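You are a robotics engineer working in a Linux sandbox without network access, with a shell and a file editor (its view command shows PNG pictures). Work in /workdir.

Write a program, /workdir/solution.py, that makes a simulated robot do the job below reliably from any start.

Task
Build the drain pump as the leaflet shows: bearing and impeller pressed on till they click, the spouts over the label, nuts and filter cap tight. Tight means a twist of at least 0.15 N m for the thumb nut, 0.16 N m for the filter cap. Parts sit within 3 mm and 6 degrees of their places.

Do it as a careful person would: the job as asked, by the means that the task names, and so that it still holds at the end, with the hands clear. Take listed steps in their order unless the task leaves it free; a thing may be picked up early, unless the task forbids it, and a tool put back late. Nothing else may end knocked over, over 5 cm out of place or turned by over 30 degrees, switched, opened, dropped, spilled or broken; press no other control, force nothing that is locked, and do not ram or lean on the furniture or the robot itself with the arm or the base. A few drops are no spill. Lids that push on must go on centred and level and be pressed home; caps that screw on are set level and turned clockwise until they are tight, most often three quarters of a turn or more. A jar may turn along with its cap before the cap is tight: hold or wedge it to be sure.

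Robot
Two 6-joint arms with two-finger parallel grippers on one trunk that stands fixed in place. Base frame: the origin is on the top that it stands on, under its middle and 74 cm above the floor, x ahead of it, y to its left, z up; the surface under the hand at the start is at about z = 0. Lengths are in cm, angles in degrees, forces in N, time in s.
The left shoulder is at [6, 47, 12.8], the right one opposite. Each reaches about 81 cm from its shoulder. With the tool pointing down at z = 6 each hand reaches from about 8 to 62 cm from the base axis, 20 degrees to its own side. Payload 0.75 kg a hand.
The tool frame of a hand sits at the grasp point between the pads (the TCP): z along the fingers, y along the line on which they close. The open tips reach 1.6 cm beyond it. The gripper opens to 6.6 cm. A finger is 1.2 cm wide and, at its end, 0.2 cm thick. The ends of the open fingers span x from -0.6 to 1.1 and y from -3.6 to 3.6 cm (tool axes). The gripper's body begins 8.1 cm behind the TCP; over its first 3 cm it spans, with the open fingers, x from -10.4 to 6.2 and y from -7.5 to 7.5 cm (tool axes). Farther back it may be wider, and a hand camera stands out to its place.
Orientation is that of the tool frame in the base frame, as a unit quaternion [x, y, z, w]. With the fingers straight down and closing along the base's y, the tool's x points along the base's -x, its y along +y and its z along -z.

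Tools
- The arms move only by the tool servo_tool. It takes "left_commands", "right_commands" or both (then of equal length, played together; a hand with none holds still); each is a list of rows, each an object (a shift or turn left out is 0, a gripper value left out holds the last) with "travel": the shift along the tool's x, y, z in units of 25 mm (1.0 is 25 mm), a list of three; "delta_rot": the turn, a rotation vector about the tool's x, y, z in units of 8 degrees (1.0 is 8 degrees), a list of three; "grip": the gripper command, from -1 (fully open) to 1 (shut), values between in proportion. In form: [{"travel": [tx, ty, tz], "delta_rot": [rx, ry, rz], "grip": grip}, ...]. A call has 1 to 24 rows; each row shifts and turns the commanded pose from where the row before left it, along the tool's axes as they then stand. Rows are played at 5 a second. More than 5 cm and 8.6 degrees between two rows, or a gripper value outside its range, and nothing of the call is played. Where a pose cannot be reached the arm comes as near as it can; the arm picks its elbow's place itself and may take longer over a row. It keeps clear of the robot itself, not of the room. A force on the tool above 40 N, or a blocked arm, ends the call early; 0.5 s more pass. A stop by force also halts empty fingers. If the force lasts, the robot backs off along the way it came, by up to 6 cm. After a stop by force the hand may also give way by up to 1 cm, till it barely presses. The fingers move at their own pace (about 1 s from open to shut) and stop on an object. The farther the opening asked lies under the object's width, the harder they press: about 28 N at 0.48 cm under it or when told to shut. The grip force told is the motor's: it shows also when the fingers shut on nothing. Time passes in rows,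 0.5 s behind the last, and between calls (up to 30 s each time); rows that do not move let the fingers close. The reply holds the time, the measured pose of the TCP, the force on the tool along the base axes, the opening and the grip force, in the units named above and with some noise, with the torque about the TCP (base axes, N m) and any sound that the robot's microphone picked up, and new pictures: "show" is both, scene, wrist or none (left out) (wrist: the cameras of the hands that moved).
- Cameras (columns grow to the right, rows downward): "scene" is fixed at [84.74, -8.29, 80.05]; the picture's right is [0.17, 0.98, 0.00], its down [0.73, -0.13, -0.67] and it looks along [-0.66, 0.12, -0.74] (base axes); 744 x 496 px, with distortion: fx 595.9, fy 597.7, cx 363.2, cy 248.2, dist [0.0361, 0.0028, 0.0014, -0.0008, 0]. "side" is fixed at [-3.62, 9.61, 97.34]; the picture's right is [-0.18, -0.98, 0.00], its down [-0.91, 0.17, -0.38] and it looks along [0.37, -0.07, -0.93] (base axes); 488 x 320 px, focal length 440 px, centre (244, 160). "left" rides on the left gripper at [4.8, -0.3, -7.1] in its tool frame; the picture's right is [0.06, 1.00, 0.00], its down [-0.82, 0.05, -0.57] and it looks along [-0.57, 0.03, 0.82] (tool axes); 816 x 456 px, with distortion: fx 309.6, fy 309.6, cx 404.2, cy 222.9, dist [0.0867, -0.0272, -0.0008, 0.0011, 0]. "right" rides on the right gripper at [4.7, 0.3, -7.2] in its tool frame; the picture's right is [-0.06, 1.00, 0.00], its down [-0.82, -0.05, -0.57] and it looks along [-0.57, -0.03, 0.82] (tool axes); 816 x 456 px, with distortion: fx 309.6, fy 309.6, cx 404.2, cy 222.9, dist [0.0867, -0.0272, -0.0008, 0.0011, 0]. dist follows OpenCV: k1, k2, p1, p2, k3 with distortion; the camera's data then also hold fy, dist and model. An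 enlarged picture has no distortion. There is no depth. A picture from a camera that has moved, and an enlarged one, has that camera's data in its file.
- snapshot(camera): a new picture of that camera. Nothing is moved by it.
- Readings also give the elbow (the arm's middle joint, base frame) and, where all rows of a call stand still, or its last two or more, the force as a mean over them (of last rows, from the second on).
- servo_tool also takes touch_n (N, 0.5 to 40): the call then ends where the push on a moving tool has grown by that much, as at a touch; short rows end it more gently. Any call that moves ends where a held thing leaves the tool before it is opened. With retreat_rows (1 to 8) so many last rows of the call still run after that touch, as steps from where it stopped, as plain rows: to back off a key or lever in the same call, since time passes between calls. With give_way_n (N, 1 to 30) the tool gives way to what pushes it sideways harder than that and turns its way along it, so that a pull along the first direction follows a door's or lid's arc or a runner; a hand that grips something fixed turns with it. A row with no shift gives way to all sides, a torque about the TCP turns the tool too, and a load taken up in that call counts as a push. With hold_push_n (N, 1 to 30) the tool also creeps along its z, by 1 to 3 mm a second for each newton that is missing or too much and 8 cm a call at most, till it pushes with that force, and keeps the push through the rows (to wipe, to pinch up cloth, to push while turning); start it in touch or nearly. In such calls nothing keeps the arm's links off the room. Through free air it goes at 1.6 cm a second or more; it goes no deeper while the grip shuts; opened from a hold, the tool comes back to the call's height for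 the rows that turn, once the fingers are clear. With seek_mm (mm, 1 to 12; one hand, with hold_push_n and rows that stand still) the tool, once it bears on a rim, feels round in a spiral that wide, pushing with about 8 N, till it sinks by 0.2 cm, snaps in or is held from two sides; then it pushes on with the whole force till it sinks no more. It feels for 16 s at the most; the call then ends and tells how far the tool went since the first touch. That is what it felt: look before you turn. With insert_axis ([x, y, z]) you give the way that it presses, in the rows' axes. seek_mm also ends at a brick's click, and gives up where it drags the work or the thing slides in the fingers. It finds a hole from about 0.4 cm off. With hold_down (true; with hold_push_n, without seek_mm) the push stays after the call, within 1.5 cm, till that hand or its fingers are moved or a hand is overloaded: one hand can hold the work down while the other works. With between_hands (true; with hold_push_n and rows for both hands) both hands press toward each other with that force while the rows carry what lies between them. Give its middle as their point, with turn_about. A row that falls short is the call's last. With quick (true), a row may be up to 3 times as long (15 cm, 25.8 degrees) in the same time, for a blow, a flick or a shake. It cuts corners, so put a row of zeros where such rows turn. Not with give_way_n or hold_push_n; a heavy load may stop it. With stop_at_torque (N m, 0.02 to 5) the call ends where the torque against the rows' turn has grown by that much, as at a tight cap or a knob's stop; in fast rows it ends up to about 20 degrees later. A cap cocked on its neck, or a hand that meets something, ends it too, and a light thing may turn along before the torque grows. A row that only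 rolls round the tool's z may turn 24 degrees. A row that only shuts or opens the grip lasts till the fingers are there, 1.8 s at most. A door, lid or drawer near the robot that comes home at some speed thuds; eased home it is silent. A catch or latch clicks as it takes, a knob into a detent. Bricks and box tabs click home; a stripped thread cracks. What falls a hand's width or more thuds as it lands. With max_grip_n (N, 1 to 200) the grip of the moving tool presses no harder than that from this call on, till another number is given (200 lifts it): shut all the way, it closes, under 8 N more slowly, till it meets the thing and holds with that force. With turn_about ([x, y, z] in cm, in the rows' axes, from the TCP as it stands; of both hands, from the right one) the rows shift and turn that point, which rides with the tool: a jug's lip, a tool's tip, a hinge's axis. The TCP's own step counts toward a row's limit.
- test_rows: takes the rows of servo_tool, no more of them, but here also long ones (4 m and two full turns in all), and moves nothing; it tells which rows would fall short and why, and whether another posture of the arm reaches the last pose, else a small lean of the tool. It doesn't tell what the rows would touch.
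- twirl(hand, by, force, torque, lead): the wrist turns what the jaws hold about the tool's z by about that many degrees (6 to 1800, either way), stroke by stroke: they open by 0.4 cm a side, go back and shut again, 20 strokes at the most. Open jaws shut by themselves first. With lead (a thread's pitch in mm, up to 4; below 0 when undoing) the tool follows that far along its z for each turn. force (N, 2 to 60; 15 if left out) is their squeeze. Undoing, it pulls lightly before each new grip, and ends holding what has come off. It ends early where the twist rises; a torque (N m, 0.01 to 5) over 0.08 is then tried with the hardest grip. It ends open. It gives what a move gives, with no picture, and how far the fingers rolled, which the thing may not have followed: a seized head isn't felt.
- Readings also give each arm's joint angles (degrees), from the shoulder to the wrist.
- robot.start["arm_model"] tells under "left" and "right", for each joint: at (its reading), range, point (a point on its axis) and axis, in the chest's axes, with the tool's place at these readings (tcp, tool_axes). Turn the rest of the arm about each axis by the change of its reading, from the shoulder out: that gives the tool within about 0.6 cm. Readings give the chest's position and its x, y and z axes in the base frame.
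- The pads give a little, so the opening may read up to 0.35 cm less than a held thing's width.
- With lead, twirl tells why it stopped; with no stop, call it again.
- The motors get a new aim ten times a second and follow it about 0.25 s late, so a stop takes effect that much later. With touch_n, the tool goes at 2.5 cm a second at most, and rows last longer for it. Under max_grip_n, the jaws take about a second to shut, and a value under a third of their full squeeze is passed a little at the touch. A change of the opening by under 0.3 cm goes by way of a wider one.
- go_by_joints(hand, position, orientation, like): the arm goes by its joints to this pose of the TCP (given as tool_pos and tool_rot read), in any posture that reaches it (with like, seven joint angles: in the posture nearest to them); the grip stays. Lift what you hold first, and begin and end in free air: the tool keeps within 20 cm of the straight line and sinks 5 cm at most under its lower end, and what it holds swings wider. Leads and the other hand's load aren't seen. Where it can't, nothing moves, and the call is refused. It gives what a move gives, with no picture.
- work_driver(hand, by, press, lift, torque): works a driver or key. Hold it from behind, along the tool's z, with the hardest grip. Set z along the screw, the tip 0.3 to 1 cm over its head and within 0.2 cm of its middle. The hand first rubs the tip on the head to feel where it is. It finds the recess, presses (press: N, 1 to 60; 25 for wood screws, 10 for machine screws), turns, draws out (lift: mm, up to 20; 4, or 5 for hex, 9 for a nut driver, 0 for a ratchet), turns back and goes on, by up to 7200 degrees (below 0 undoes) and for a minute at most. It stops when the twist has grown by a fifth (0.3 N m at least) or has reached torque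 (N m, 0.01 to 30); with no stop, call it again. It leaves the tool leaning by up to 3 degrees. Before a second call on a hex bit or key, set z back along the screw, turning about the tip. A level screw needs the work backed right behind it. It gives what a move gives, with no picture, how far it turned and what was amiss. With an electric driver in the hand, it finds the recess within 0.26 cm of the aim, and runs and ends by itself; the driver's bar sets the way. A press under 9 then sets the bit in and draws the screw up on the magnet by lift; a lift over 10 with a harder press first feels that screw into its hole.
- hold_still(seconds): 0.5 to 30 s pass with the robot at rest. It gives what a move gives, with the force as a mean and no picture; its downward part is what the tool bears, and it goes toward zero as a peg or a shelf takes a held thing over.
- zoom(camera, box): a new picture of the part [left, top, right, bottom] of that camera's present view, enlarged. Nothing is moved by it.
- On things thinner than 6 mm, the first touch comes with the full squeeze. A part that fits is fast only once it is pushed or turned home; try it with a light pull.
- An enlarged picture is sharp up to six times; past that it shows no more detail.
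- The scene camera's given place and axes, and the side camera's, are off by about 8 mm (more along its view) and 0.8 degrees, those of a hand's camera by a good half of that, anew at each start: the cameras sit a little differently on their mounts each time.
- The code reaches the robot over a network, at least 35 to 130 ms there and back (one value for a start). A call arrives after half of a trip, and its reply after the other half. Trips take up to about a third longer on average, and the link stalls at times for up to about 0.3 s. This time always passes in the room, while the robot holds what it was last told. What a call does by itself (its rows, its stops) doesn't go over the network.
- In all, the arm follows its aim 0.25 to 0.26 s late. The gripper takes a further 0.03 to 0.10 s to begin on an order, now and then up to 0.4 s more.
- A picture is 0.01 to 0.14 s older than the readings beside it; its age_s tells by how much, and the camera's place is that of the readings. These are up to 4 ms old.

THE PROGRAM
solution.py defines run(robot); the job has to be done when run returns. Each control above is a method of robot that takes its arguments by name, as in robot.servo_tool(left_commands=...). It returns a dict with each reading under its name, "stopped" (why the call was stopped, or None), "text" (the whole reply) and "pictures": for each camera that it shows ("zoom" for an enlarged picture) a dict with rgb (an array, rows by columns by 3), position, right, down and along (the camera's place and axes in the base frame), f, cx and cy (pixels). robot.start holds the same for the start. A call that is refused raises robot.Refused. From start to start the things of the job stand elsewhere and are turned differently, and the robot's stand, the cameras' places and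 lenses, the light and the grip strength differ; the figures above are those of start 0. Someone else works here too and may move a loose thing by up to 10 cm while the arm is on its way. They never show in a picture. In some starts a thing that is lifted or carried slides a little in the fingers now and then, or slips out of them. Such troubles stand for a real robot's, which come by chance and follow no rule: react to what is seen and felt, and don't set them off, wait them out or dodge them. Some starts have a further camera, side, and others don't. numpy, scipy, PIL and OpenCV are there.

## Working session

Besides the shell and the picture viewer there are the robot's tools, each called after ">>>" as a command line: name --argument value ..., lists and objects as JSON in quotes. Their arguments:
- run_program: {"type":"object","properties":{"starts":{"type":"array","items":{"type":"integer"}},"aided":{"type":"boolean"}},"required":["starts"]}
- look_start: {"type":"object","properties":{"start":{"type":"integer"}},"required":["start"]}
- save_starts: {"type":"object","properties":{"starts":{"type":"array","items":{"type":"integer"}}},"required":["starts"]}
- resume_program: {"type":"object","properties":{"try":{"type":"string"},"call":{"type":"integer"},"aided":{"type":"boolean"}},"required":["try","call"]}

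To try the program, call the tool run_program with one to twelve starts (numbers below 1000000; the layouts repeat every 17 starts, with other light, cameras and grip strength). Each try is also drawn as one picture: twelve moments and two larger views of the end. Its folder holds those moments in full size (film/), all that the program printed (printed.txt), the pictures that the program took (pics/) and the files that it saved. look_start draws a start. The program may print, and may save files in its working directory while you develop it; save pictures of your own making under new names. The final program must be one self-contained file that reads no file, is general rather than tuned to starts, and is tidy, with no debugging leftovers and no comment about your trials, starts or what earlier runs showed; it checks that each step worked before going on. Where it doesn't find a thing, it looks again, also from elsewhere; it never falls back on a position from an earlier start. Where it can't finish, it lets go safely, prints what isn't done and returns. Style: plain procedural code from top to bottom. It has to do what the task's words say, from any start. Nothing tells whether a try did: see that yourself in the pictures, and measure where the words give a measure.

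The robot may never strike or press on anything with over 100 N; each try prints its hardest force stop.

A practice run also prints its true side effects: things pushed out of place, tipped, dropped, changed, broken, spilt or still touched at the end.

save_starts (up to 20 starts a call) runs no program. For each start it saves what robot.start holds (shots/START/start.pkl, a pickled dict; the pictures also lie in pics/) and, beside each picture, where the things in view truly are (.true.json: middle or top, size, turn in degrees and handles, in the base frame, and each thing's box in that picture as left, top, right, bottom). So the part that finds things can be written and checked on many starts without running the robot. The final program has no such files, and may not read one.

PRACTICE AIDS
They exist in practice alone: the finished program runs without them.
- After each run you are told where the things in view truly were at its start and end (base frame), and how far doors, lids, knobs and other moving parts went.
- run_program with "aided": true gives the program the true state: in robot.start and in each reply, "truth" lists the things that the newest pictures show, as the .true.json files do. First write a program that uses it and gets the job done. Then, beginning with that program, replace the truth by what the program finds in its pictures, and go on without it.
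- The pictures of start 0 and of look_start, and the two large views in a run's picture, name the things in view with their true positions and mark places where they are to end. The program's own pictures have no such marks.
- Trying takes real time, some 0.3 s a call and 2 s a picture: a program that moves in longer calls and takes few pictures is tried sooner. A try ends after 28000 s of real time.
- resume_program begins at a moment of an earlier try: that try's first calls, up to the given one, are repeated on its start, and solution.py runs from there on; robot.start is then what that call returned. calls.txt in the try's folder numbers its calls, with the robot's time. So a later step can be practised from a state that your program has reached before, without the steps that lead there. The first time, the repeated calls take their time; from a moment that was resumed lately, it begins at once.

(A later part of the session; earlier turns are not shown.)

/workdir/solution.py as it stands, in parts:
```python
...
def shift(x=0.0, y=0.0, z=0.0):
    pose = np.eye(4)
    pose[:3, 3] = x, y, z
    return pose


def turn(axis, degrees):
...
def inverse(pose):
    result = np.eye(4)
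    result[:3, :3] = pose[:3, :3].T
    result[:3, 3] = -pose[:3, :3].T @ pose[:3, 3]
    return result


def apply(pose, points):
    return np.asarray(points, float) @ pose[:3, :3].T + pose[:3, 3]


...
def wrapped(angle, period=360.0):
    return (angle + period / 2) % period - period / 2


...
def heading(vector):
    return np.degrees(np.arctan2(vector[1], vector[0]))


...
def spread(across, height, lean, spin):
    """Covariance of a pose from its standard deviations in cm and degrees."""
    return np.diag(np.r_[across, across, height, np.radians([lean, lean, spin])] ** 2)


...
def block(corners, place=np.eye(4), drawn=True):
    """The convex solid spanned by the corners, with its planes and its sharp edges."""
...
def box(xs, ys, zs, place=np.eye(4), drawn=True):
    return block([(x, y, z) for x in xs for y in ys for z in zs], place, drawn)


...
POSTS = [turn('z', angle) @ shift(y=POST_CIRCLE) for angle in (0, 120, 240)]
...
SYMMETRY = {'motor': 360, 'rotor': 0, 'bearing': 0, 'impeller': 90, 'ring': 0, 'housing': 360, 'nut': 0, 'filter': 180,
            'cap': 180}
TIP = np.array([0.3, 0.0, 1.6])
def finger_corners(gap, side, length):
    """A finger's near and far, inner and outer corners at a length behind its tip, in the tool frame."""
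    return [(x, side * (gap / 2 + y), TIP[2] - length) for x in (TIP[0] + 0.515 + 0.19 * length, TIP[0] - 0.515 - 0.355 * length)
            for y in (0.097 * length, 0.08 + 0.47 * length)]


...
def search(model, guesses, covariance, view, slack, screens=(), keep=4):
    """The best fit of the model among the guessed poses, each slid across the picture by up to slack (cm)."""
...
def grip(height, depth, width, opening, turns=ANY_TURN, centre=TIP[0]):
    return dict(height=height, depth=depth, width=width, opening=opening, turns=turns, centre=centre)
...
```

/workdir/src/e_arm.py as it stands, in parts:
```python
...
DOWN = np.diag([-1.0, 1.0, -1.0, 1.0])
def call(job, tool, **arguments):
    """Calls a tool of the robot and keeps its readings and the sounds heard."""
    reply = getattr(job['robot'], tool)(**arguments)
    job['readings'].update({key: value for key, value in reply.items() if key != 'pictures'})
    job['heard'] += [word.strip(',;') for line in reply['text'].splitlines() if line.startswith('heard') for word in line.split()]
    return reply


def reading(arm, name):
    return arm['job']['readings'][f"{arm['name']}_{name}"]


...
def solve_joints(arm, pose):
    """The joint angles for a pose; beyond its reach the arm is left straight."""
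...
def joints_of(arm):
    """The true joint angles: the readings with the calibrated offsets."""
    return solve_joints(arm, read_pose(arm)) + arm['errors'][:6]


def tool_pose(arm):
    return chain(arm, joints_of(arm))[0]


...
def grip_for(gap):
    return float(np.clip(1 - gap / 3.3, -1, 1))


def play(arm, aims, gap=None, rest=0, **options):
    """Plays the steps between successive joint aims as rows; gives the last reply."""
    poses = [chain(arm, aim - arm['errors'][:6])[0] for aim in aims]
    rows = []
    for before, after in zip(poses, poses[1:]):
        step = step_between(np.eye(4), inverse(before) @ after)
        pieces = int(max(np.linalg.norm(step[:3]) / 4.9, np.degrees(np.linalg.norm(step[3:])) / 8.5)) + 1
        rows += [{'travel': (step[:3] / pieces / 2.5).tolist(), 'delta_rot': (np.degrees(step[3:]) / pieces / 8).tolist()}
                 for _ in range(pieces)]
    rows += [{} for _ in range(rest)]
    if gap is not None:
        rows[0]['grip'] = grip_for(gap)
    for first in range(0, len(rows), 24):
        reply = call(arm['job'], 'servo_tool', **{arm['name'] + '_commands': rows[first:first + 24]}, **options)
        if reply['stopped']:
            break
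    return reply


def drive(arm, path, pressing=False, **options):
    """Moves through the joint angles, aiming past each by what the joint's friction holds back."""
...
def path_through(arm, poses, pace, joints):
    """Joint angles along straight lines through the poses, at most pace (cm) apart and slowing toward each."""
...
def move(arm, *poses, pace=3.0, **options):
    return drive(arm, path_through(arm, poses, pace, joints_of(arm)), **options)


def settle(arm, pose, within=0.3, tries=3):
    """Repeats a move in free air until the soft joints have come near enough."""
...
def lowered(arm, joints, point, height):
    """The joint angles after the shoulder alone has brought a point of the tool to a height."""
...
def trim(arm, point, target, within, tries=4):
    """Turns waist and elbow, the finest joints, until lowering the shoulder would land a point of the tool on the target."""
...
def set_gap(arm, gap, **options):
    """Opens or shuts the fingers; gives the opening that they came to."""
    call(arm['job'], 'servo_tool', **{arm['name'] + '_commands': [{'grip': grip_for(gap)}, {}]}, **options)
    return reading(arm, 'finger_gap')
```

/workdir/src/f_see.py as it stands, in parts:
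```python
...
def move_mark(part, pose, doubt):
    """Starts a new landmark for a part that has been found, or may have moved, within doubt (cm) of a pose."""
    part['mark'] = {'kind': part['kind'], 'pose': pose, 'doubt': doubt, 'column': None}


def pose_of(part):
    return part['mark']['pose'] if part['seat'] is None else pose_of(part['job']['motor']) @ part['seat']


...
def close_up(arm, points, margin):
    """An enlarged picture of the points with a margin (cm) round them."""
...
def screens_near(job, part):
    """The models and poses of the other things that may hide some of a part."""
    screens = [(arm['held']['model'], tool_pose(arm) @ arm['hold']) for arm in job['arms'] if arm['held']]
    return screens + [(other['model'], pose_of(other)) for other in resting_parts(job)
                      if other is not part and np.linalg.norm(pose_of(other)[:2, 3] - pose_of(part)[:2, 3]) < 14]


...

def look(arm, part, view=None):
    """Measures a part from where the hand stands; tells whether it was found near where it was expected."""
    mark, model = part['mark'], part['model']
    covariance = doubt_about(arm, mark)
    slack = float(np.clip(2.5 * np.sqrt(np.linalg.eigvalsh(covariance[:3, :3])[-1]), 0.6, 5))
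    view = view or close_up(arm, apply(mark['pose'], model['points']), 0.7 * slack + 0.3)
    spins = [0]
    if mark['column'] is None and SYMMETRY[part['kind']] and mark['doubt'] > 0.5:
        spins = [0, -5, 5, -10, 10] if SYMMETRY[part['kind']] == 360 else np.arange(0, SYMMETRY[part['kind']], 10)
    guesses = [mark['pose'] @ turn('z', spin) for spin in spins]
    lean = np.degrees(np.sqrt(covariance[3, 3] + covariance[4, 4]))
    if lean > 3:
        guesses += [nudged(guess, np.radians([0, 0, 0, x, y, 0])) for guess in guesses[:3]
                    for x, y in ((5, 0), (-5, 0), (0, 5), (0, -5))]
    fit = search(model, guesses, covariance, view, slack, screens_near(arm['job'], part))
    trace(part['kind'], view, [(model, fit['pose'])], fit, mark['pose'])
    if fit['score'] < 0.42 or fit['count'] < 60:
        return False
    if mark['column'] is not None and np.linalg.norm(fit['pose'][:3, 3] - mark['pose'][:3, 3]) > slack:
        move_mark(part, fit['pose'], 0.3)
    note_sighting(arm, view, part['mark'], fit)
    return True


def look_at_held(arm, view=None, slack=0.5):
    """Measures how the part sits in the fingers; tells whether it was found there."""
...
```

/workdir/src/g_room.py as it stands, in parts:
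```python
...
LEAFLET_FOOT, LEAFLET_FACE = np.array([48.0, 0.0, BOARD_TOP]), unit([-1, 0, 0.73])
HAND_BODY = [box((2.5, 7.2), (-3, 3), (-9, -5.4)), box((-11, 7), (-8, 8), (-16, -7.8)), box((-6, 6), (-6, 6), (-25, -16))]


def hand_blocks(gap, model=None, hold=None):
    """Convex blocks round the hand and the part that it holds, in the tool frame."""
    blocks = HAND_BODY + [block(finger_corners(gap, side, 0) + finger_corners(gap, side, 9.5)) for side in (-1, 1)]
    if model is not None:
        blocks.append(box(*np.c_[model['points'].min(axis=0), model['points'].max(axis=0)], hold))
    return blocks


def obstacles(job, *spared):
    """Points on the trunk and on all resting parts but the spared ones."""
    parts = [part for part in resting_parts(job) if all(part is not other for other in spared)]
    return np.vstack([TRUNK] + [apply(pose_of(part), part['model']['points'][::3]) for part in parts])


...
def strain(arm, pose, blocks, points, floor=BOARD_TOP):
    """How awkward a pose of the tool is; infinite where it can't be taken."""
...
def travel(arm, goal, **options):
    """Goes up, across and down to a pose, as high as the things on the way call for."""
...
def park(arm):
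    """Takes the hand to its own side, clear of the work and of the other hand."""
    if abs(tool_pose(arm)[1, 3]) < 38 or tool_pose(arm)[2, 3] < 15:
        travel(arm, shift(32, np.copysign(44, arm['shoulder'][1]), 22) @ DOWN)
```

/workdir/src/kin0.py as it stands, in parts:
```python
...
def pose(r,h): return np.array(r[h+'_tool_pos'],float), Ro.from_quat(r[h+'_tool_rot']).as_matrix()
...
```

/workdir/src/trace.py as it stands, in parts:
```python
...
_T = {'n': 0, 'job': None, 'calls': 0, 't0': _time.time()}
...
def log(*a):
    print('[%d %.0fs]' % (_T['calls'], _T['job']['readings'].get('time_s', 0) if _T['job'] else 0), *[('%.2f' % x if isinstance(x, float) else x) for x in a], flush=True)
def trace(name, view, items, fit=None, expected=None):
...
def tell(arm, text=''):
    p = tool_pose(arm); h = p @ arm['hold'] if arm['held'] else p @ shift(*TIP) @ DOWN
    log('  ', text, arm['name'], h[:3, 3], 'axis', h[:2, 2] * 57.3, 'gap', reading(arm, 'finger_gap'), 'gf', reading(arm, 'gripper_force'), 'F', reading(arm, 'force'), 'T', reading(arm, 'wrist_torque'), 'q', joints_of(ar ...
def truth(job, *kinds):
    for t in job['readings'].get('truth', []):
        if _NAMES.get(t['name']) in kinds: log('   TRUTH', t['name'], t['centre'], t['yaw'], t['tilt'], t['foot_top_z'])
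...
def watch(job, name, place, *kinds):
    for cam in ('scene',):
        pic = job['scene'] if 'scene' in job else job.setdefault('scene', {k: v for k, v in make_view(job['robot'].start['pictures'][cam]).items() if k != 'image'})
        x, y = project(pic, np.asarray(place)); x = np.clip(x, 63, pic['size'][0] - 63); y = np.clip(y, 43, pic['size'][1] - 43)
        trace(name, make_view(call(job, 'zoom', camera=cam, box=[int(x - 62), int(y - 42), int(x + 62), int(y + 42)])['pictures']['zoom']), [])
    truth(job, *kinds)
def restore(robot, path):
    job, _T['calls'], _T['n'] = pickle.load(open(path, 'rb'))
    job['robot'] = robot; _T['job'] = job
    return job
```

View /workdir/pics/m.png

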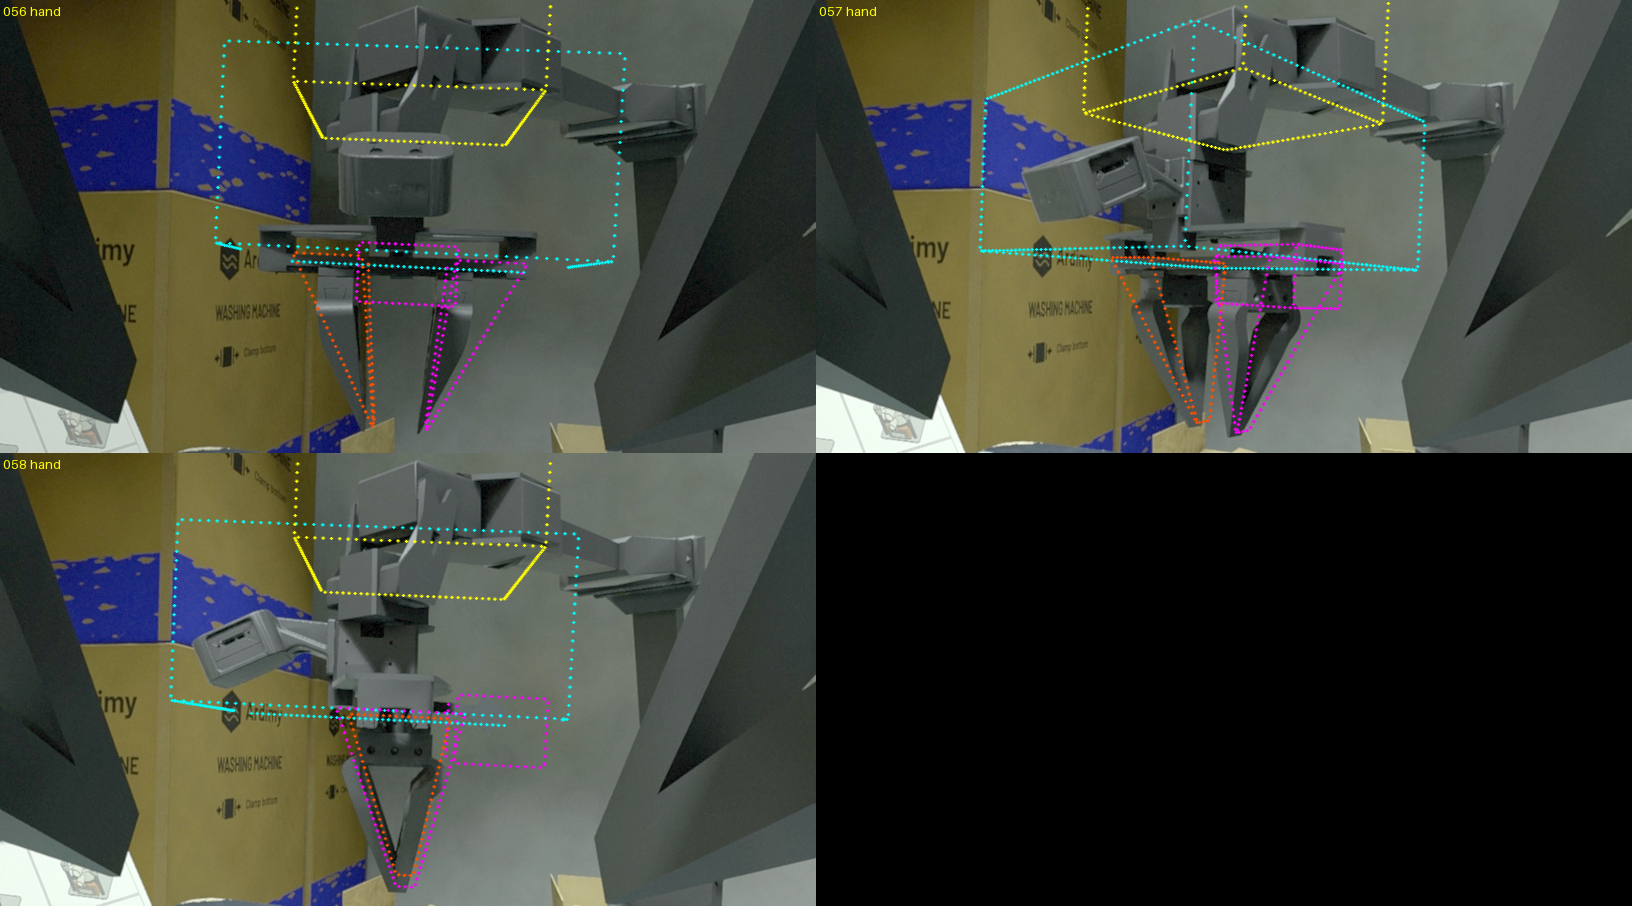

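```bash
cd /workdir
python3 - <<'EOF'
p='/workdir/src/g_room.py'; s=open(p).read()
s=s.replace("""HAND_BODY = [box((2.5, 7.2), (-3, 3), (-9, -5.4)), box((-11, 7), (-8, 8), (-16, -7.8)), box((-6, 6), (-6, 6), (-25, -16))]
""","""HAND_BODY = [box((2, 6.8), (-2, 2), (-10, -5.8)), box((-4, 3.2), (-8, 8), (-10.8, -7.4)),
             box((-11, -3), (-2.8, 2.8), (-14.2, -8.6)), box((-4.6, 4.6), (-4.6, 4.6), (-25, -10))]
""")
s=s.replace("""    blocks = HAND_BODY + [block(finger_corners(gap, side, 0) + finger_corners(gap, side, 9.5)) for side in (-1, 1)]
""","""    blocks = HAND_BODY + [block(finger_corners(gap, side, 0) + finger_corners(gap, side, 6.3)) for side in (-1, 1)]
    blocks.append(box((-2.9, 2.4), (-gap / 2 - 3.2, gap / 2 + 3.2), (-8, -4.5)))
""")
open(p,'w').write(s)

p='/workdir/src/e_arm.py'; s=open(p).read()
s=s.replace('''def play(arm, aims,''','''def servo(arm, rows, **options):
    return call(arm['job'], 'servo_tool', **{arm['name'] + '_commands': rows}, **options)


def play(arm, aims,''')
s=s.replace("""reply = call(arm['job'], 'servo_tool', **{arm['name'] + '_commands': rows[first:first + 24]}, **options)""","reply = servo(arm, rows[first:first + 24], **options)")
s=s.replace("""    call(arm['job'], 'servo_tool', **{arm['name'] + '_commands': [{'grip': grip_for(gap)}, {}]}, **options)""","    servo(arm, [{'grip': grip_for(gap)}], **options)")
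open(p,'w').write(s)

p='/workdir/src/f_see.py'; s=open(p).read()
s=s.replace('''def look(arm, part, view=None):''','''def nearest_twin(kind, pose, reference):
    """Of the poses in which a part looks the same, the one turned least from the reference."""
    angle = heading(pose[:3, :3].T @ reference[:3, 0])
    return pose @ turn('z', angle - (wrapped(angle, SYMMETRY[kind]) if SYMMETRY[kind] else 0))


def look(arm, part, view=None):''')
s=s.replace("""        return False
    if mark['column'] is not None and""","""        return False
    fit['pose'] = nearest_twin(part['kind'], fit['pose'], mark['pose'])
    if mark['column'] is not None and""")
s+='''def look_at_fitted(arm, part, seat):
    """Measures a part on the pump near its seat; gives its pose in the seat's frame, or None."""
    motor, kind = arm['job']['motor'], part['kind']
    expected = pose_of(motor) @ seat
    view = close_up(arm, apply(expected, part['model']['points']), 1.3)
    spins = np.arange(0, SYMMETRY[kind], 15) if 0 < SYMMETRY[kind] < 360 else [0]
    guesses = [expected @ shift(z=rise) @ turn('z', spin) for rise in (0, 0.6, 1.4) for spin in spins]
    fit = search(part['model'], guesses, spread(0.06, 0.6, 2, 6), view, 0.7, screens_near(arm['job'], part))
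    trace('fitted ' + kind, view, [(part['model'], fit['pose'])], fit, expected)
    return inverse(expected) @ fit['pose'] if fit['score'] > 0.42 and fit['count'] > 25 else None


'''
open(p,'w').write(s)
EOF
cat > src/h_hand.py <<'EOF'
# ---------------------------------------------------------------- picking parts up and putting them down

ANY_TURN = range(0, 360, 15)


def make_grip(height, depth, width, opening, turns=ANY_TURN):
    """The fingers meet a part at a height on its axis, where it is so wide, and reach past that by depth."""
    return {'height': height, 'depth': depth, 'width': width, 'opening': opening, 'turns': turns}


GRIPS = {'motor': make_grip(5.1, 0.35, 5.4, 6.6, range(30, 360, 60)),
         'rotor': make_grip(5.6, 0.4, 0.6, 2.5),
         'bearing': make_grip(0.8, 0.3, 2.75, 4.2),
         'impeller': make_grip(1.0, 0.4, 1.55, 3.2, range(45, 360, 90)),
         'ring': make_grip(0.25, 0.35, 6.2, 6.6),
         'housing': make_grip(6.5, 0.5, 5.0, 6.6, [side + extra for side in (90, 270) for extra in range(-30, 31, 15)]),
         'nut': make_grip(1.0, 0.35, 2.18, 3.8),
         'filter': make_grip(4.5, 0.4, 0.48, 2.5, (0, 180)),
         'cap': make_grip(1.8, 0.5, 5.8, 6.6)}


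def grasp_pose(grip, spin, lean):
    """The tool's pose in the part's frame."""
    return shift(z=grip['height']) @ turn('z', spin) @ DOWN @ turn('y', lean) @ shift(-TIP[0], 0, grip['depth'] - TIP[2])


def height_over(arm, pose):
    return tool_pose(arm)[2, 3] - pose[2, 3]


def thread_in(arm, point, mouth, goal):
    """Lines a point of the tool up with a narrow place, the mouth, and goes through it toward the goal (both tool poses)."""
    move(arm, shift(z=0.6) @ mouth, pace=1.2, rest=1)
    settle(arm, shift(z=0.6) @ mouth)
    target = apply(mouth, point)
    miss = trim(arm, point, target, 0.07)
    tell(arm, 'trimmed %.2f %s' % (miss, target))
    path = [lowered(arm, joints_of(arm), point, target[2] + rise) for rise in (0.2, -0.1, -0.3)]
    drive(arm, path + path_through(arm, [goal], 0.5, path[-1]), rest=1)


def descend(arm, goal):
    """Goes straight to a pose and corrects what the joints' friction leaves over, unless something is in the way."""
    move(arm, goal, pace=1.0, rest=1)
    if height_over(arm, goal) < 0.6:
        settle(arm, goal, 0.2, 2)


def holds(arm, width):
    return width - 0.42 < reading(arm, 'finger_gap') < width + 0.2 and reading(arm, 'finger_gap') > 0.15


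def pick_up(arm, part, grip, grasp):
    """Takes a part and lifts it; tells whether it is in the fingers."""
    travel(arm, pose_of(part) @ grasp @ shift(z=-4), gap=grip['opening'])
    if not look(arm, part):
        return False
    goal = pose_of(part) @ grasp
    if grip['opening'] - grip['width'] < 1:
        top = part['model']['points'][:, 2].max() - grip['height'] + grip['depth']
        thread_in(arm, TIP, goal @ shift(z=-top), goal)
    else:
        move(arm, goal @ shift(z=-2), pace=1.5)
        descend(arm, goal)
    tell(arm, 'down %s' % apply(goal, TIP)); truth(arm['job'], part['kind'])
    set_gap(arm, 0); tell(arm, 'shut')
    if not holds(arm, grip['width']):
        return False
    arm['held'], arm['hold'] = part, inverse(tool_pose(arm)) @ pose_of(part)
    arm['hold'][1, 3] -= apply(arm['hold'], (0, 0, grip['height']))[1]
    move(arm, shift(z=3) @ tool_pose(arm), pace=1.5)
    return look_at_held(arm)


EOF
cat > src/i_fit.py <<'EOF'
# ---------------------------------------------------------------- fitting parts to the pump

# The height of each part over the motor's foot where it first meets the pump, and where it comes to rest.
HEIGHTS = {'rotor': (4.59, 0.6), 'bearing': (6.8, 4.25), 'impeller': (6.8, 5.5), 'ring': (5.4, 4.59),
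           'housing': (6.2, 4.56), 'nut': (9.3, 8.65), 'filter': (12.15, 8.1), 'cap': (12.15, 11.3)}
TIGHT = 0.22


def insert(arm, site):
    """Lowers the held part onto its site and presses it home; tells whether it got there."""
    job, kind = arm['job'], arm['held']['kind']
    motor, (entry, seat) = job['motor'], HEIGHTS[kind]
    points, blocks = obstacles(job), hand_blocks(min(GRIPS[kind]['width'] + 0.7, 6.6))

    def at(height, spin):
        return pose_of(motor) @ site @ shift(z=height) @ turn('z', spin) @ inverse(arm['hold'])

    spin = min([0] if kind == 'housing' else ANY_TURN, key=lambda spin: strain(arm, at(seat + 0.3, spin), blocks, points))
    travel(arm, at(entry + 2, spin))
    for _ in range(3):
        move_mark(motor, pose_of(motor), 0.3)
        if not look(arm, motor) or not look_at_held(arm):
            return False
        thread_in(arm, arm['hold'][:3, 3], at(entry, spin), at(entry - 1.1, spin)); tell(arm, 'entered %.2f' % height_over(arm, at(entry, spin)))
        if height_over(arm, at(entry, spin)) > -0.4:
            servo(arm, [{}] * 3, seek_mm=3, hold_push_n=5)
            arm['lag'] = np.zeros(6); tell(arm, 'sought %.2f' % height_over(arm, at(entry, spin)))
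        if height_over(arm, at(entry, spin)) < -0.4:
            move(arm, shift(z=-height_over(arm, at(seat - 0.6, spin))) @ tool_pose(arm), pace=0.6, rest=1, pressing=True)
            tell(arm, 'seated %.2f' % height_over(arm, at(seat, spin)))
            drive(arm, [joints_of(arm)])
            return True
        move(arm, at(entry + 1.5, spin), pace=1, rest=1)
    return False


def let_go(arm, rise=3.0):
    set_gap(arm, reading(arm, 'finger_gap') + 0.8)
    arm['held'] = None
    move(arm, tool_pose(arm) @ shift(z=-rise), pace=1.2)


def rolls(angle, count, gap=None):
    rows = [{'delta_rot': [0, 0, angle / count / 8]} for _ in range(count)]
    return rows if gap is None else [rows[0] | {'grip': grip_for(gap)}] + rows[1:]


def straddle(arm, site, height, spins, gap):
    """Brings the open fingers down round a nut or the cap, with the wrist's axis on the thread's."""
    motor = arm['job']['motor']
    poses = [pose_of(motor) @ site @ shift(z=height + TIP[2]) @ turn('z', spin) @ DOWN for spin in spins]
    goal = min(poses, key=lambda pose: abs(solve_joints(arm, pose)[5] + 50 * arm['sense']))
    move(arm, shift(z=2.4) @ goal, gap=gap)
    move(arm, goal, pace=1.0, rest=1)
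    settle(arm, goal, 0.2, 2); tell(arm, 'straddle %s' % apply(goal, TIP))


def pressed_turn(arm, angle, push):
    """Turns clockwise while pressing the pump onto the board; tells whether the twist rose to tight."""
    set_gap(arm, 0)
    reply = servo(arm, rolls(angle, int(angle / 7.5)), hold_push_n=push, stop_at_torque=TIGHT, show='wrist')
    tell(arm, 'pressed turn'); truth(arm['job'], 'motor', 'nut', 'cap')
    return 'torque' in (reply['stopped'] or '')


EOF
cat > exp/e7.py <<'EOF'
def other(arm): return [a for a in arm['job']['arms'] if a is not arm][0]
def pick(job, part):
    g = GRIPS[part['kind']]; pts = obstacles(job, part); blocks = hand_blocks(g['opening'])
    cost, k, spin = min((strain(a, pose_of(part) @ grasp_pose(g, s, 0), blocks, pts), k, s) for k, a in enumerate(job['arms']) for s in g['turns'])
    arm = job['arms'][k]; log('PICK', part['kind'], arm['name'], spin, cost); park(other(arm))
    assert pick_up(arm, part, g, grasp_pose(g, spin, 0))
    return arm
def relook(arm, site):
    motor = arm['job']['motor']; m = pose_of(motor)
    view = close_up(arm, apply(m, motor['model']['points']), 1.5)
    fit = search(motor['model'], [m @ site @ turn('z', -a) @ inverse(site) for a in range(-5, 70, 5)], spread(.5, .15, .7, 4), view, 1.2)
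    move_mark(motor, fit['pose'], .3); assert look(arm, motor, view)
def run(robot):
    job = restore(robot, '/workdir/runs/008_start7/ck_nut_164.pkl'); _T['calls'] = 206
    job['readings'].update({k: v for k, v in robot.start.items() if k != 'pictures'})
    L, arm = job['arms']; motor = job['motor']; nut = arm['held']
    let_go(arm); nut['seat'] = POSTS[0] @ shift(z=8.03); relook(arm, POSTS[0]); look_at_fitted(arm, nut, nut['seat'])
    P = {p['kind']: p for p in job['parts'] if p['seat'] is None}
    for kind in ('filter', 'cap'):
        arm = pick(job, P[kind]); assert insert(arm, shift()); watch(job, kind, apply(pose_of(motor), (0, 0, 12)), kind); let_go(arm)
        P[kind]['seat'] = shift(z=HEIGHTS[kind][1]); move_mark(motor, pose_of(motor), .3); look(arm, motor); look_at_fitted(arm, P[kind], P[kind]['seat']); truth(job, kind, 'motor')
    for i in range(5):
        straddle(arm, shift(), 12.3, ANY_TURN, 6.6); tight = pressed_turn(arm, 180, 6); tell(arm); set_gap(arm, 6.6); tell(arm, 'open')
        move(arm, tool_pose(arm) @ shift(z=-3), pace=1.2); relook(arm, shift()); look_at_fitted(arm, P['cap'], P['cap']['seat'])
        if tight: break
    watch(job, kind, apply(pose_of(motor), (0, 0, 12)), kind)
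EOF
cat src/[a-i]_*.py src/trace.py exp/e7.py > solution.py && python3 -c "import solution"
```

```text
(no output)
```

>>> resume_program --try "009_start7" --call 206 --aided true

```text
start 7: the program crashed; ended at 440 s after 58 calls; force stops 0; side effects: pump lid is still touched; picture: runs/012_start7/film.png
truly, at the start (base frame, cm): pump motor middle [23.8, -3.5, 5.6], turned -166.0 degrees; magnet rotor middle [24.9, -22.1, 4.0], turned -50.0 degrees; seal ring middle [34.1, 14.8, 2.0], turned -91.0 degrees; pump housing middle [37.4, -24.3, 4.7], turned -91.0 degrees; fluff filter middle [29.3, 30.8, 3.5], turned 5.0 degrees; brass bearing middle [25.8, 23.4, 1.5], turned 54.0 degrees; impeller middle [18.1, 24.1, 1.7], turned 129.0 degrees; thumb nut middle [26.8, -42.6, 1.7], turned -94.0 degrees; thumb nut middle [40.6, 3.8, 1.7], turned -9.0 degrees; thumb nut middle [36.1, -15.0, 1.7], turned -113.0 degrees; filter cap middle [18.1, -35.8, 2.9], turned 109.0 degrees; drain pump kit board middle [42.3, -3.8, 0.9], turned -91.0 degrees; leaflet middle [59.4, -4.1, 14.2], turned -91.0 degrees
truly, at the end (base frame, cm): pump motor middle [25.0, -4.8, 6.3], turned -176.0 degrees; pump housing middle [25.0, -3.5, 10.0], turned -176.0 degrees; fluff filter middle [25.0, -3.5, 12.2], turned -72.0 degrees; thumb nut middle [26.8, -42.6, 1.7], turned -94.0 degrees; thumb nut middle [40.6, 3.8, 1.7], turned -9.0 degrees; thumb nut middle [25.3, -9.2, 10.6], turned -141.0 degrees; filter cap middle [25.0, -3.4, 15.4], turned 132.0 degrees; drain pump kit board middle [42.3, -3.8, 0.9], turned -91.0 degrees; leaflet middle [59.4, -4.1, 14.2], turned -91.0 degrees
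.67   2.5 ] axis [-0.09 -0.24] gap 5.71 gf 28.80 F [-0.1, 0.7, 6.3] T [-0.02, 0.06, 0.0] q [ 42.  -23.3 151.7   0.1  51.4  -7.4]
[244 387s]  #065 held cap s=0.59 n=409 [ 18.29 -35.9    4.13] tilt 0.2 d [-0.04 -0.03 -0.03 -0.21 -0.41 -0.18]
[246 392s]  #066 motor s=0.77 n=225 [25.   -2.88  0.79] tilt 0.5 d [ 0.   -0.01 -0.1  -0.36  0.11 -0.03]
[247 392s]  #067 held cap s=0.50 n=408 [24.73 -2.66 15.06] tilt 0.5 d [-0.01 -0.    0.   -0.02  0.18  0.01]
[250 396s]    trimmed 0.08 [25.02 -2.85 13.04] right [24.98 -2.92 13.28] axis [-0.11  0.57] gap 5.71 gf 29.50 F [3.2, 7.6, 3.0] T [-0.16, -0.01, -0.01] q [66.8 26.2 65.4 -0.2 88.5 -2.1]
[251 398s]    entered -0.22 right [24.93 -2.92 12.82] axis [-0.17  0.25] gap 5.71 gf 29.00 F [2.0, 5.4, 11.4] T [-0.39, -0.04, -0.07] q [66.8 25.9 66.8 -0.1 87.1 -2.2]
[252 415s]    ! servo_tool None ['the right tool went since the first touch: [-0.01, -0.12, -0.06]']
[252 415s]    sought -0.28 right [24.94 -2.96 12.75] axis [ 0.41 -1.16] gap 5.71 gf 28.60 F [-7.6, -5.3, 8.3] T [-0.21, -0.12, 0.1] q [66.3 24.9 68.6  1.  85.3 -4.1]
[254 417s]  #068 motor s=0.76 n=250 [25.2  -3.    0.87] tilt 0.4 d [ 0.19 -0.12 -0.02 -0.24  0.07  2.69]
[255 417s]  #069 held cap s=0.52 n=407 [25.22 -3.   12.84] tilt 0.1 d [ 0.03  0.03  0.07  1.79 -1.23 -0.83]
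[260 422s]    trimmed 0.03 [25.23 -2.97 13.05] right [25.25 -2.99 13.56] axis [-0.2   0.39] gap 5.68 gf 28.80 F [1.9, 6.3, -9.4] T [0.04, -0.1, -0.11] q [66.4 28.  62.   0.1 92.  -6.4]
[261 424s]    entered -0.19 right [25.24 -2.68 12.84] axis [-0.47 -1.12] gap 5.71 gf 28.30 F [5.8, 15.2, 0.5] T [-0.22, -0.05, 0.11] q [66.4 27.3 64.6  0.5 88.7 -5.7]
[262 439s]    ! servo_tool None ['the right tool went since the first touch: [-1.51, 0.42, 0.0]']
[262 439s]    sought -0.20 right [23.74 -2.22 12.83] axis [-0.46 -1.82] gap 5.71 gf 29.10 F [4.0, 9.6, 4.9] T [-0.1, 0.01, 0.07] q [68.  26.3 66.2  0.8 87.4 -2.6]
[264 440s]  #070 motor s=0.33 n=247 [25.14 -3.61  1.01] tilt 1.8 d [-0.08 -0.62  0.11 -1.04  1.35  5.88]
Traceback (most recent call last):
  File "solution.py", line 1141, in run
    arm = pick(job, P[kind]); assert insert(arm, shift()); watch(job, kind, apply(pose_of(motor), (0, 0, 12)), kind); let_go(arm)
                                     ~~~~~~^^^^^^^^^^^^^^
AssertionError
```

```bash
cd /workdir; cat > lg.sh <<'EOF'
#!/bin/sh
# lg.sh RUN : compact log
sed 's/; the commanded pose is now the measured one//; s/ gf [0-9.]*//; s/  */ /g; s/\[ /[/g; s/ \]/]/g' runs/$1/printed.txt | cut -c1-${W:-200}
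EOF
chmod +x lg.sh; ./lg.sh 012_start7 | grep -v 'thumb nut'
```

```text
[209 336s] #055 motor s=0.82 n=562 [24.88 -2.92 0.83] tilt 0.3 d [-0. 0. -0. -0.01 0. -0.01]
[210 336s] #056 fitted nut s=0.80 n=295 [24.28 -8.5 8.89] tilt 0.3 d [-0.02 -0.01 -0.03 -0.09 0.17 0.]
[210 336s] PICK filter left 0 0.57
[213 344s] #057 filter s=0.65 n=326 [29.52 30.89 0.8] tilt 1.6 d [0.22 0.09 -0.1 -2.54 -0.07 -178.69]
[215 347s] down [29.53 30.88 5.] left [29.51 30.85 5.05] axis [0.25 0.02] gap 2.46 F [-0.2, -0.9, 3.3] T [0.04, 0.04, -0.01] q [34. -4.1 127.6 0.2 56.8 40.]
[215 347s] TRUTH fluff filter [29.3, 30.8, 3.5] 5.00 0 [0.9, 6.1]
[216 348s] shut left [29.54 30.88 5.] axis [0.13 0.02] gap 0.38 F [0.9, -0.7, 4.8] T [0.1, 0.05, -0.09] q [33.9 -4.1 127.6 0.1 56.6 40.1]
[218 349s] #058 held filter s=0.56 n=264 [29.51 30.92 3.72] tilt 1.9 d [0. -0.02 -0.18 -0.62 1.69 -0.22]
[220 354s] #059 motor s=0.68 n=367 [25.03 -3. 0.86] tilt 0.4 d [0.11 -0.06 -0.03 -0.35 0.08 0.27]
[221 354s] #060 held filter s=0.50 n=278 [25. -2.95 14.74] tilt 2.5 d [-0. 0.04 0.09 1.46 0.07 0.84]
[225 359s] trimmed 0.05 [25.02 -2.94 13.05] left [24.96 -2.94 14.07] axis [0.12 0.34] gap 0.38 F [-3.4, 6.2, -4.8] T [0.02, 0.02, -0.1] q [69. 37.7 39. 0.6 99.9 -12.5]
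[226 361s] entered -0.26 left [25.03 -2.92 12.79] axis [-0.51 0.85] gap 0.38 F [4.2, -9.8, 10.2] T [0.15, 0.12, 0.05] q [69.1 35.6 45.2 0.2 95.1 -12.8]
[227 365s] ! servo_tool stopped in row 3 (left hand): it sank and bears again, or is held from two sides ['the left tool went since the first touch: [0.02, -0.03, -3.16]']
[227 365s] sought -3.43 left [25.01 -2.92 9.61] axis [-0.44 0.77] gap 0.38 F [-1.0, -0.2, 0.7] T [0.08, -0.01, 0.03] q [69.1 34.8 52.8 0.3 88.5 -12.9]
[228 367s] seated 0.50 left [25.06 -3.02 9.5] axis [-0.83 1.72] gap 0.38 F [1.4, -5.9, 7.4] T [0.42, 0.08, 0.09] q [69.1 33.8 54.7 0.2 86.5 -12.9]
[230 368s] #061 filter
[230 368s] TRUTH fluff filter [24.7, -3.0, 12.0] -82.00 3 [9.3, 14.8]
[233 370s] #062 motor s=0.71 n=403 [24.99 -2.91 0.83] tilt 0.4 d [-0.02 0.06 -0.07 -0.21 0.14 -0.08]
[234 370s] #063 fitted filter s=0.66 n=189 [25.19 -2.92 8.74] tilt 1.3 d [0.18 -0.06 -0.25 -0.49 -1.31 104.21]
[234 370s] TRUTH pump motor [24.5, -4.2, 5.6] 173.00 0 [0.9, 10.2]
[234 370s] TRUTH fluff filter [24.7, -3.1, 11.5] -82.00 0 [8.9, 14.1]
[234 370s] PICK cap right 300 0.50
[237 378s] #064 cap s=0.68 n=422 [18.35 -35.71 1.12] tilt 0.3 d [0.25 0.09 0.22 0.02 0.31 0.4]
[240 382s] trimmed 0.06 [18.37 -35.71 4.88] right [18.52 -35.53 5.5] axis [0.27 -0.15] gap 6.58 F [-3.1, -1.0, -3.1] T [0.04, -0.09, 0.02] q [42.3 -27.6 147.8 0.3 59.9 -7.5]
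[241 384s] down [18.35 -35.71 2.42] right [18.55 -35.69 2.53] axis [-0.14 -0.14] gap 6.58 F [1.6, 0.5, 3.9] T [-0.1, 0.04, 0.07] q [42.1 -23.4 151.7 0. 51.5 -7.2]
[241 384s] TRUTH filter cap [18.1, -35.8, 2.9] 109.00 0 [0.9, 4.8]
[242 386s] shut right [18.57 -35.67 2.5] axis [-0.09 -0.24] gap 5.71 F [-0.1, 0.7, 6.3] T [-0.02, 0.06, 0.0] q [42. -23.3 151.7 0.1 51.4 -7.4]
[244 387s] #065 held cap s=0.59 n=409 [18.29 -35.9 4.13] tilt 0.2 d [-0.04 -0.03 -0.03 -0.21 -0.41 -0.18]
[246 392s] #066 motor s=0.77 n=225 [25. -2.88 0.79] tilt 0.5 d [0. -0.01 -0.1 -0.36 0.11 -0.03]
[247 392s] #067 held cap s=0.50 n=408 [24.73 -2.66 15.06] tilt 0.5 d [-0.01 -0. 0. -0.02 0.18 0.01]
[250 396s] trimmed 0.08 [25.02 -2.85 13.04] right [24.98 -2.92 13.28] axis [-0.11 0.57] gap 5.71 F [3.2, 7.6, 3.0] T [-0.16, -0.01, -0.01] q [66.8 26.2 65.4 -0.2 88.5 -2.1]
[251 398s] entered -0.22 right [24.93 -2.92 12.82] axis [-0.17 0.25] gap 5.71 F [2.0, 5.4, 11.4] T [-0.39, -0.04, -0.07] q [66.8 25.9 66.8 -0.1 87.1 -2.2]
[252 415s] ! servo_tool None ['the right tool went since the first touch: [-0.01, -0.12, -0.06]']
[252 415s] sought -0.28 right [24.94 -2.96 12.75] axis [0.41 -1.16] gap 5.71 F [-7.6, -5.3, 8.3] T [-0.21, -0.12, 0.1] q [66.3 24.9 68.6 1. 85.3 -4.1]
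[254 417s] #068 motor s=0.76 n=250 [25.2 -3. 0.87] tilt 0.4 d [0.19 -0.12 -0.02 -0.24 0.07 2.69]
[255 417s] #069 held cap s=0.52 n=407 [25.22 -3. 12.84] tilt 0.1 d [0.03 0.03 0.07 1.79 -1.23 -0.83]
[260 422s] trimmed 0.03 [25.23 -2.97 13.05] right [25.25 -2.99 13.56] axis [-0.2 0.39] gap 5.68 F [1.9, 6.3, -9.4] T [0.04, -0.1, -0.11] q [66.4 28. 62. 0.1 92. -6.4]
[261 424s] entered -0.19 right [25.24 -2.68 12.84] axis [-0.47 -1.12] gap 5.71 F [5.8, 15.2, 0.5] T [-0.22, -0.05, 0.11] q [66.4 27.3 64.6 0.5 88.7 -5.7]
[262 439s] ! servo_tool None ['the right tool went since the first touch: [-1.51, 0.42, 0.0]']
[262 439s] sought -0.20 right [23.74 -2.22 12.83] axis [-0.46 -1.82] gap 5.71 F [4.0, 9.6, 4.9] T [-0.1, 0.01, 0.07] q [68. 26.3 66.2 0.8 87.4 -2.6]
[264 440s] #070 motor s=0.33 n=247 [25.14 -3.61 1.01] tilt 1.8 d [-0.08 -0.62 0.11 -1.04 1.35 5.88]
Traceback (most recent call last):
 File "solution.py", line 1141, in run
 arm = pick(job, P[kind]); assert insert(arm, shift()); watch(job, kind, apply(pose_of(motor), (0, 0, 12)), kind); let_go(arm)
 ~~~~~~^^^^^^^^^^^^^^
AssertionError
```

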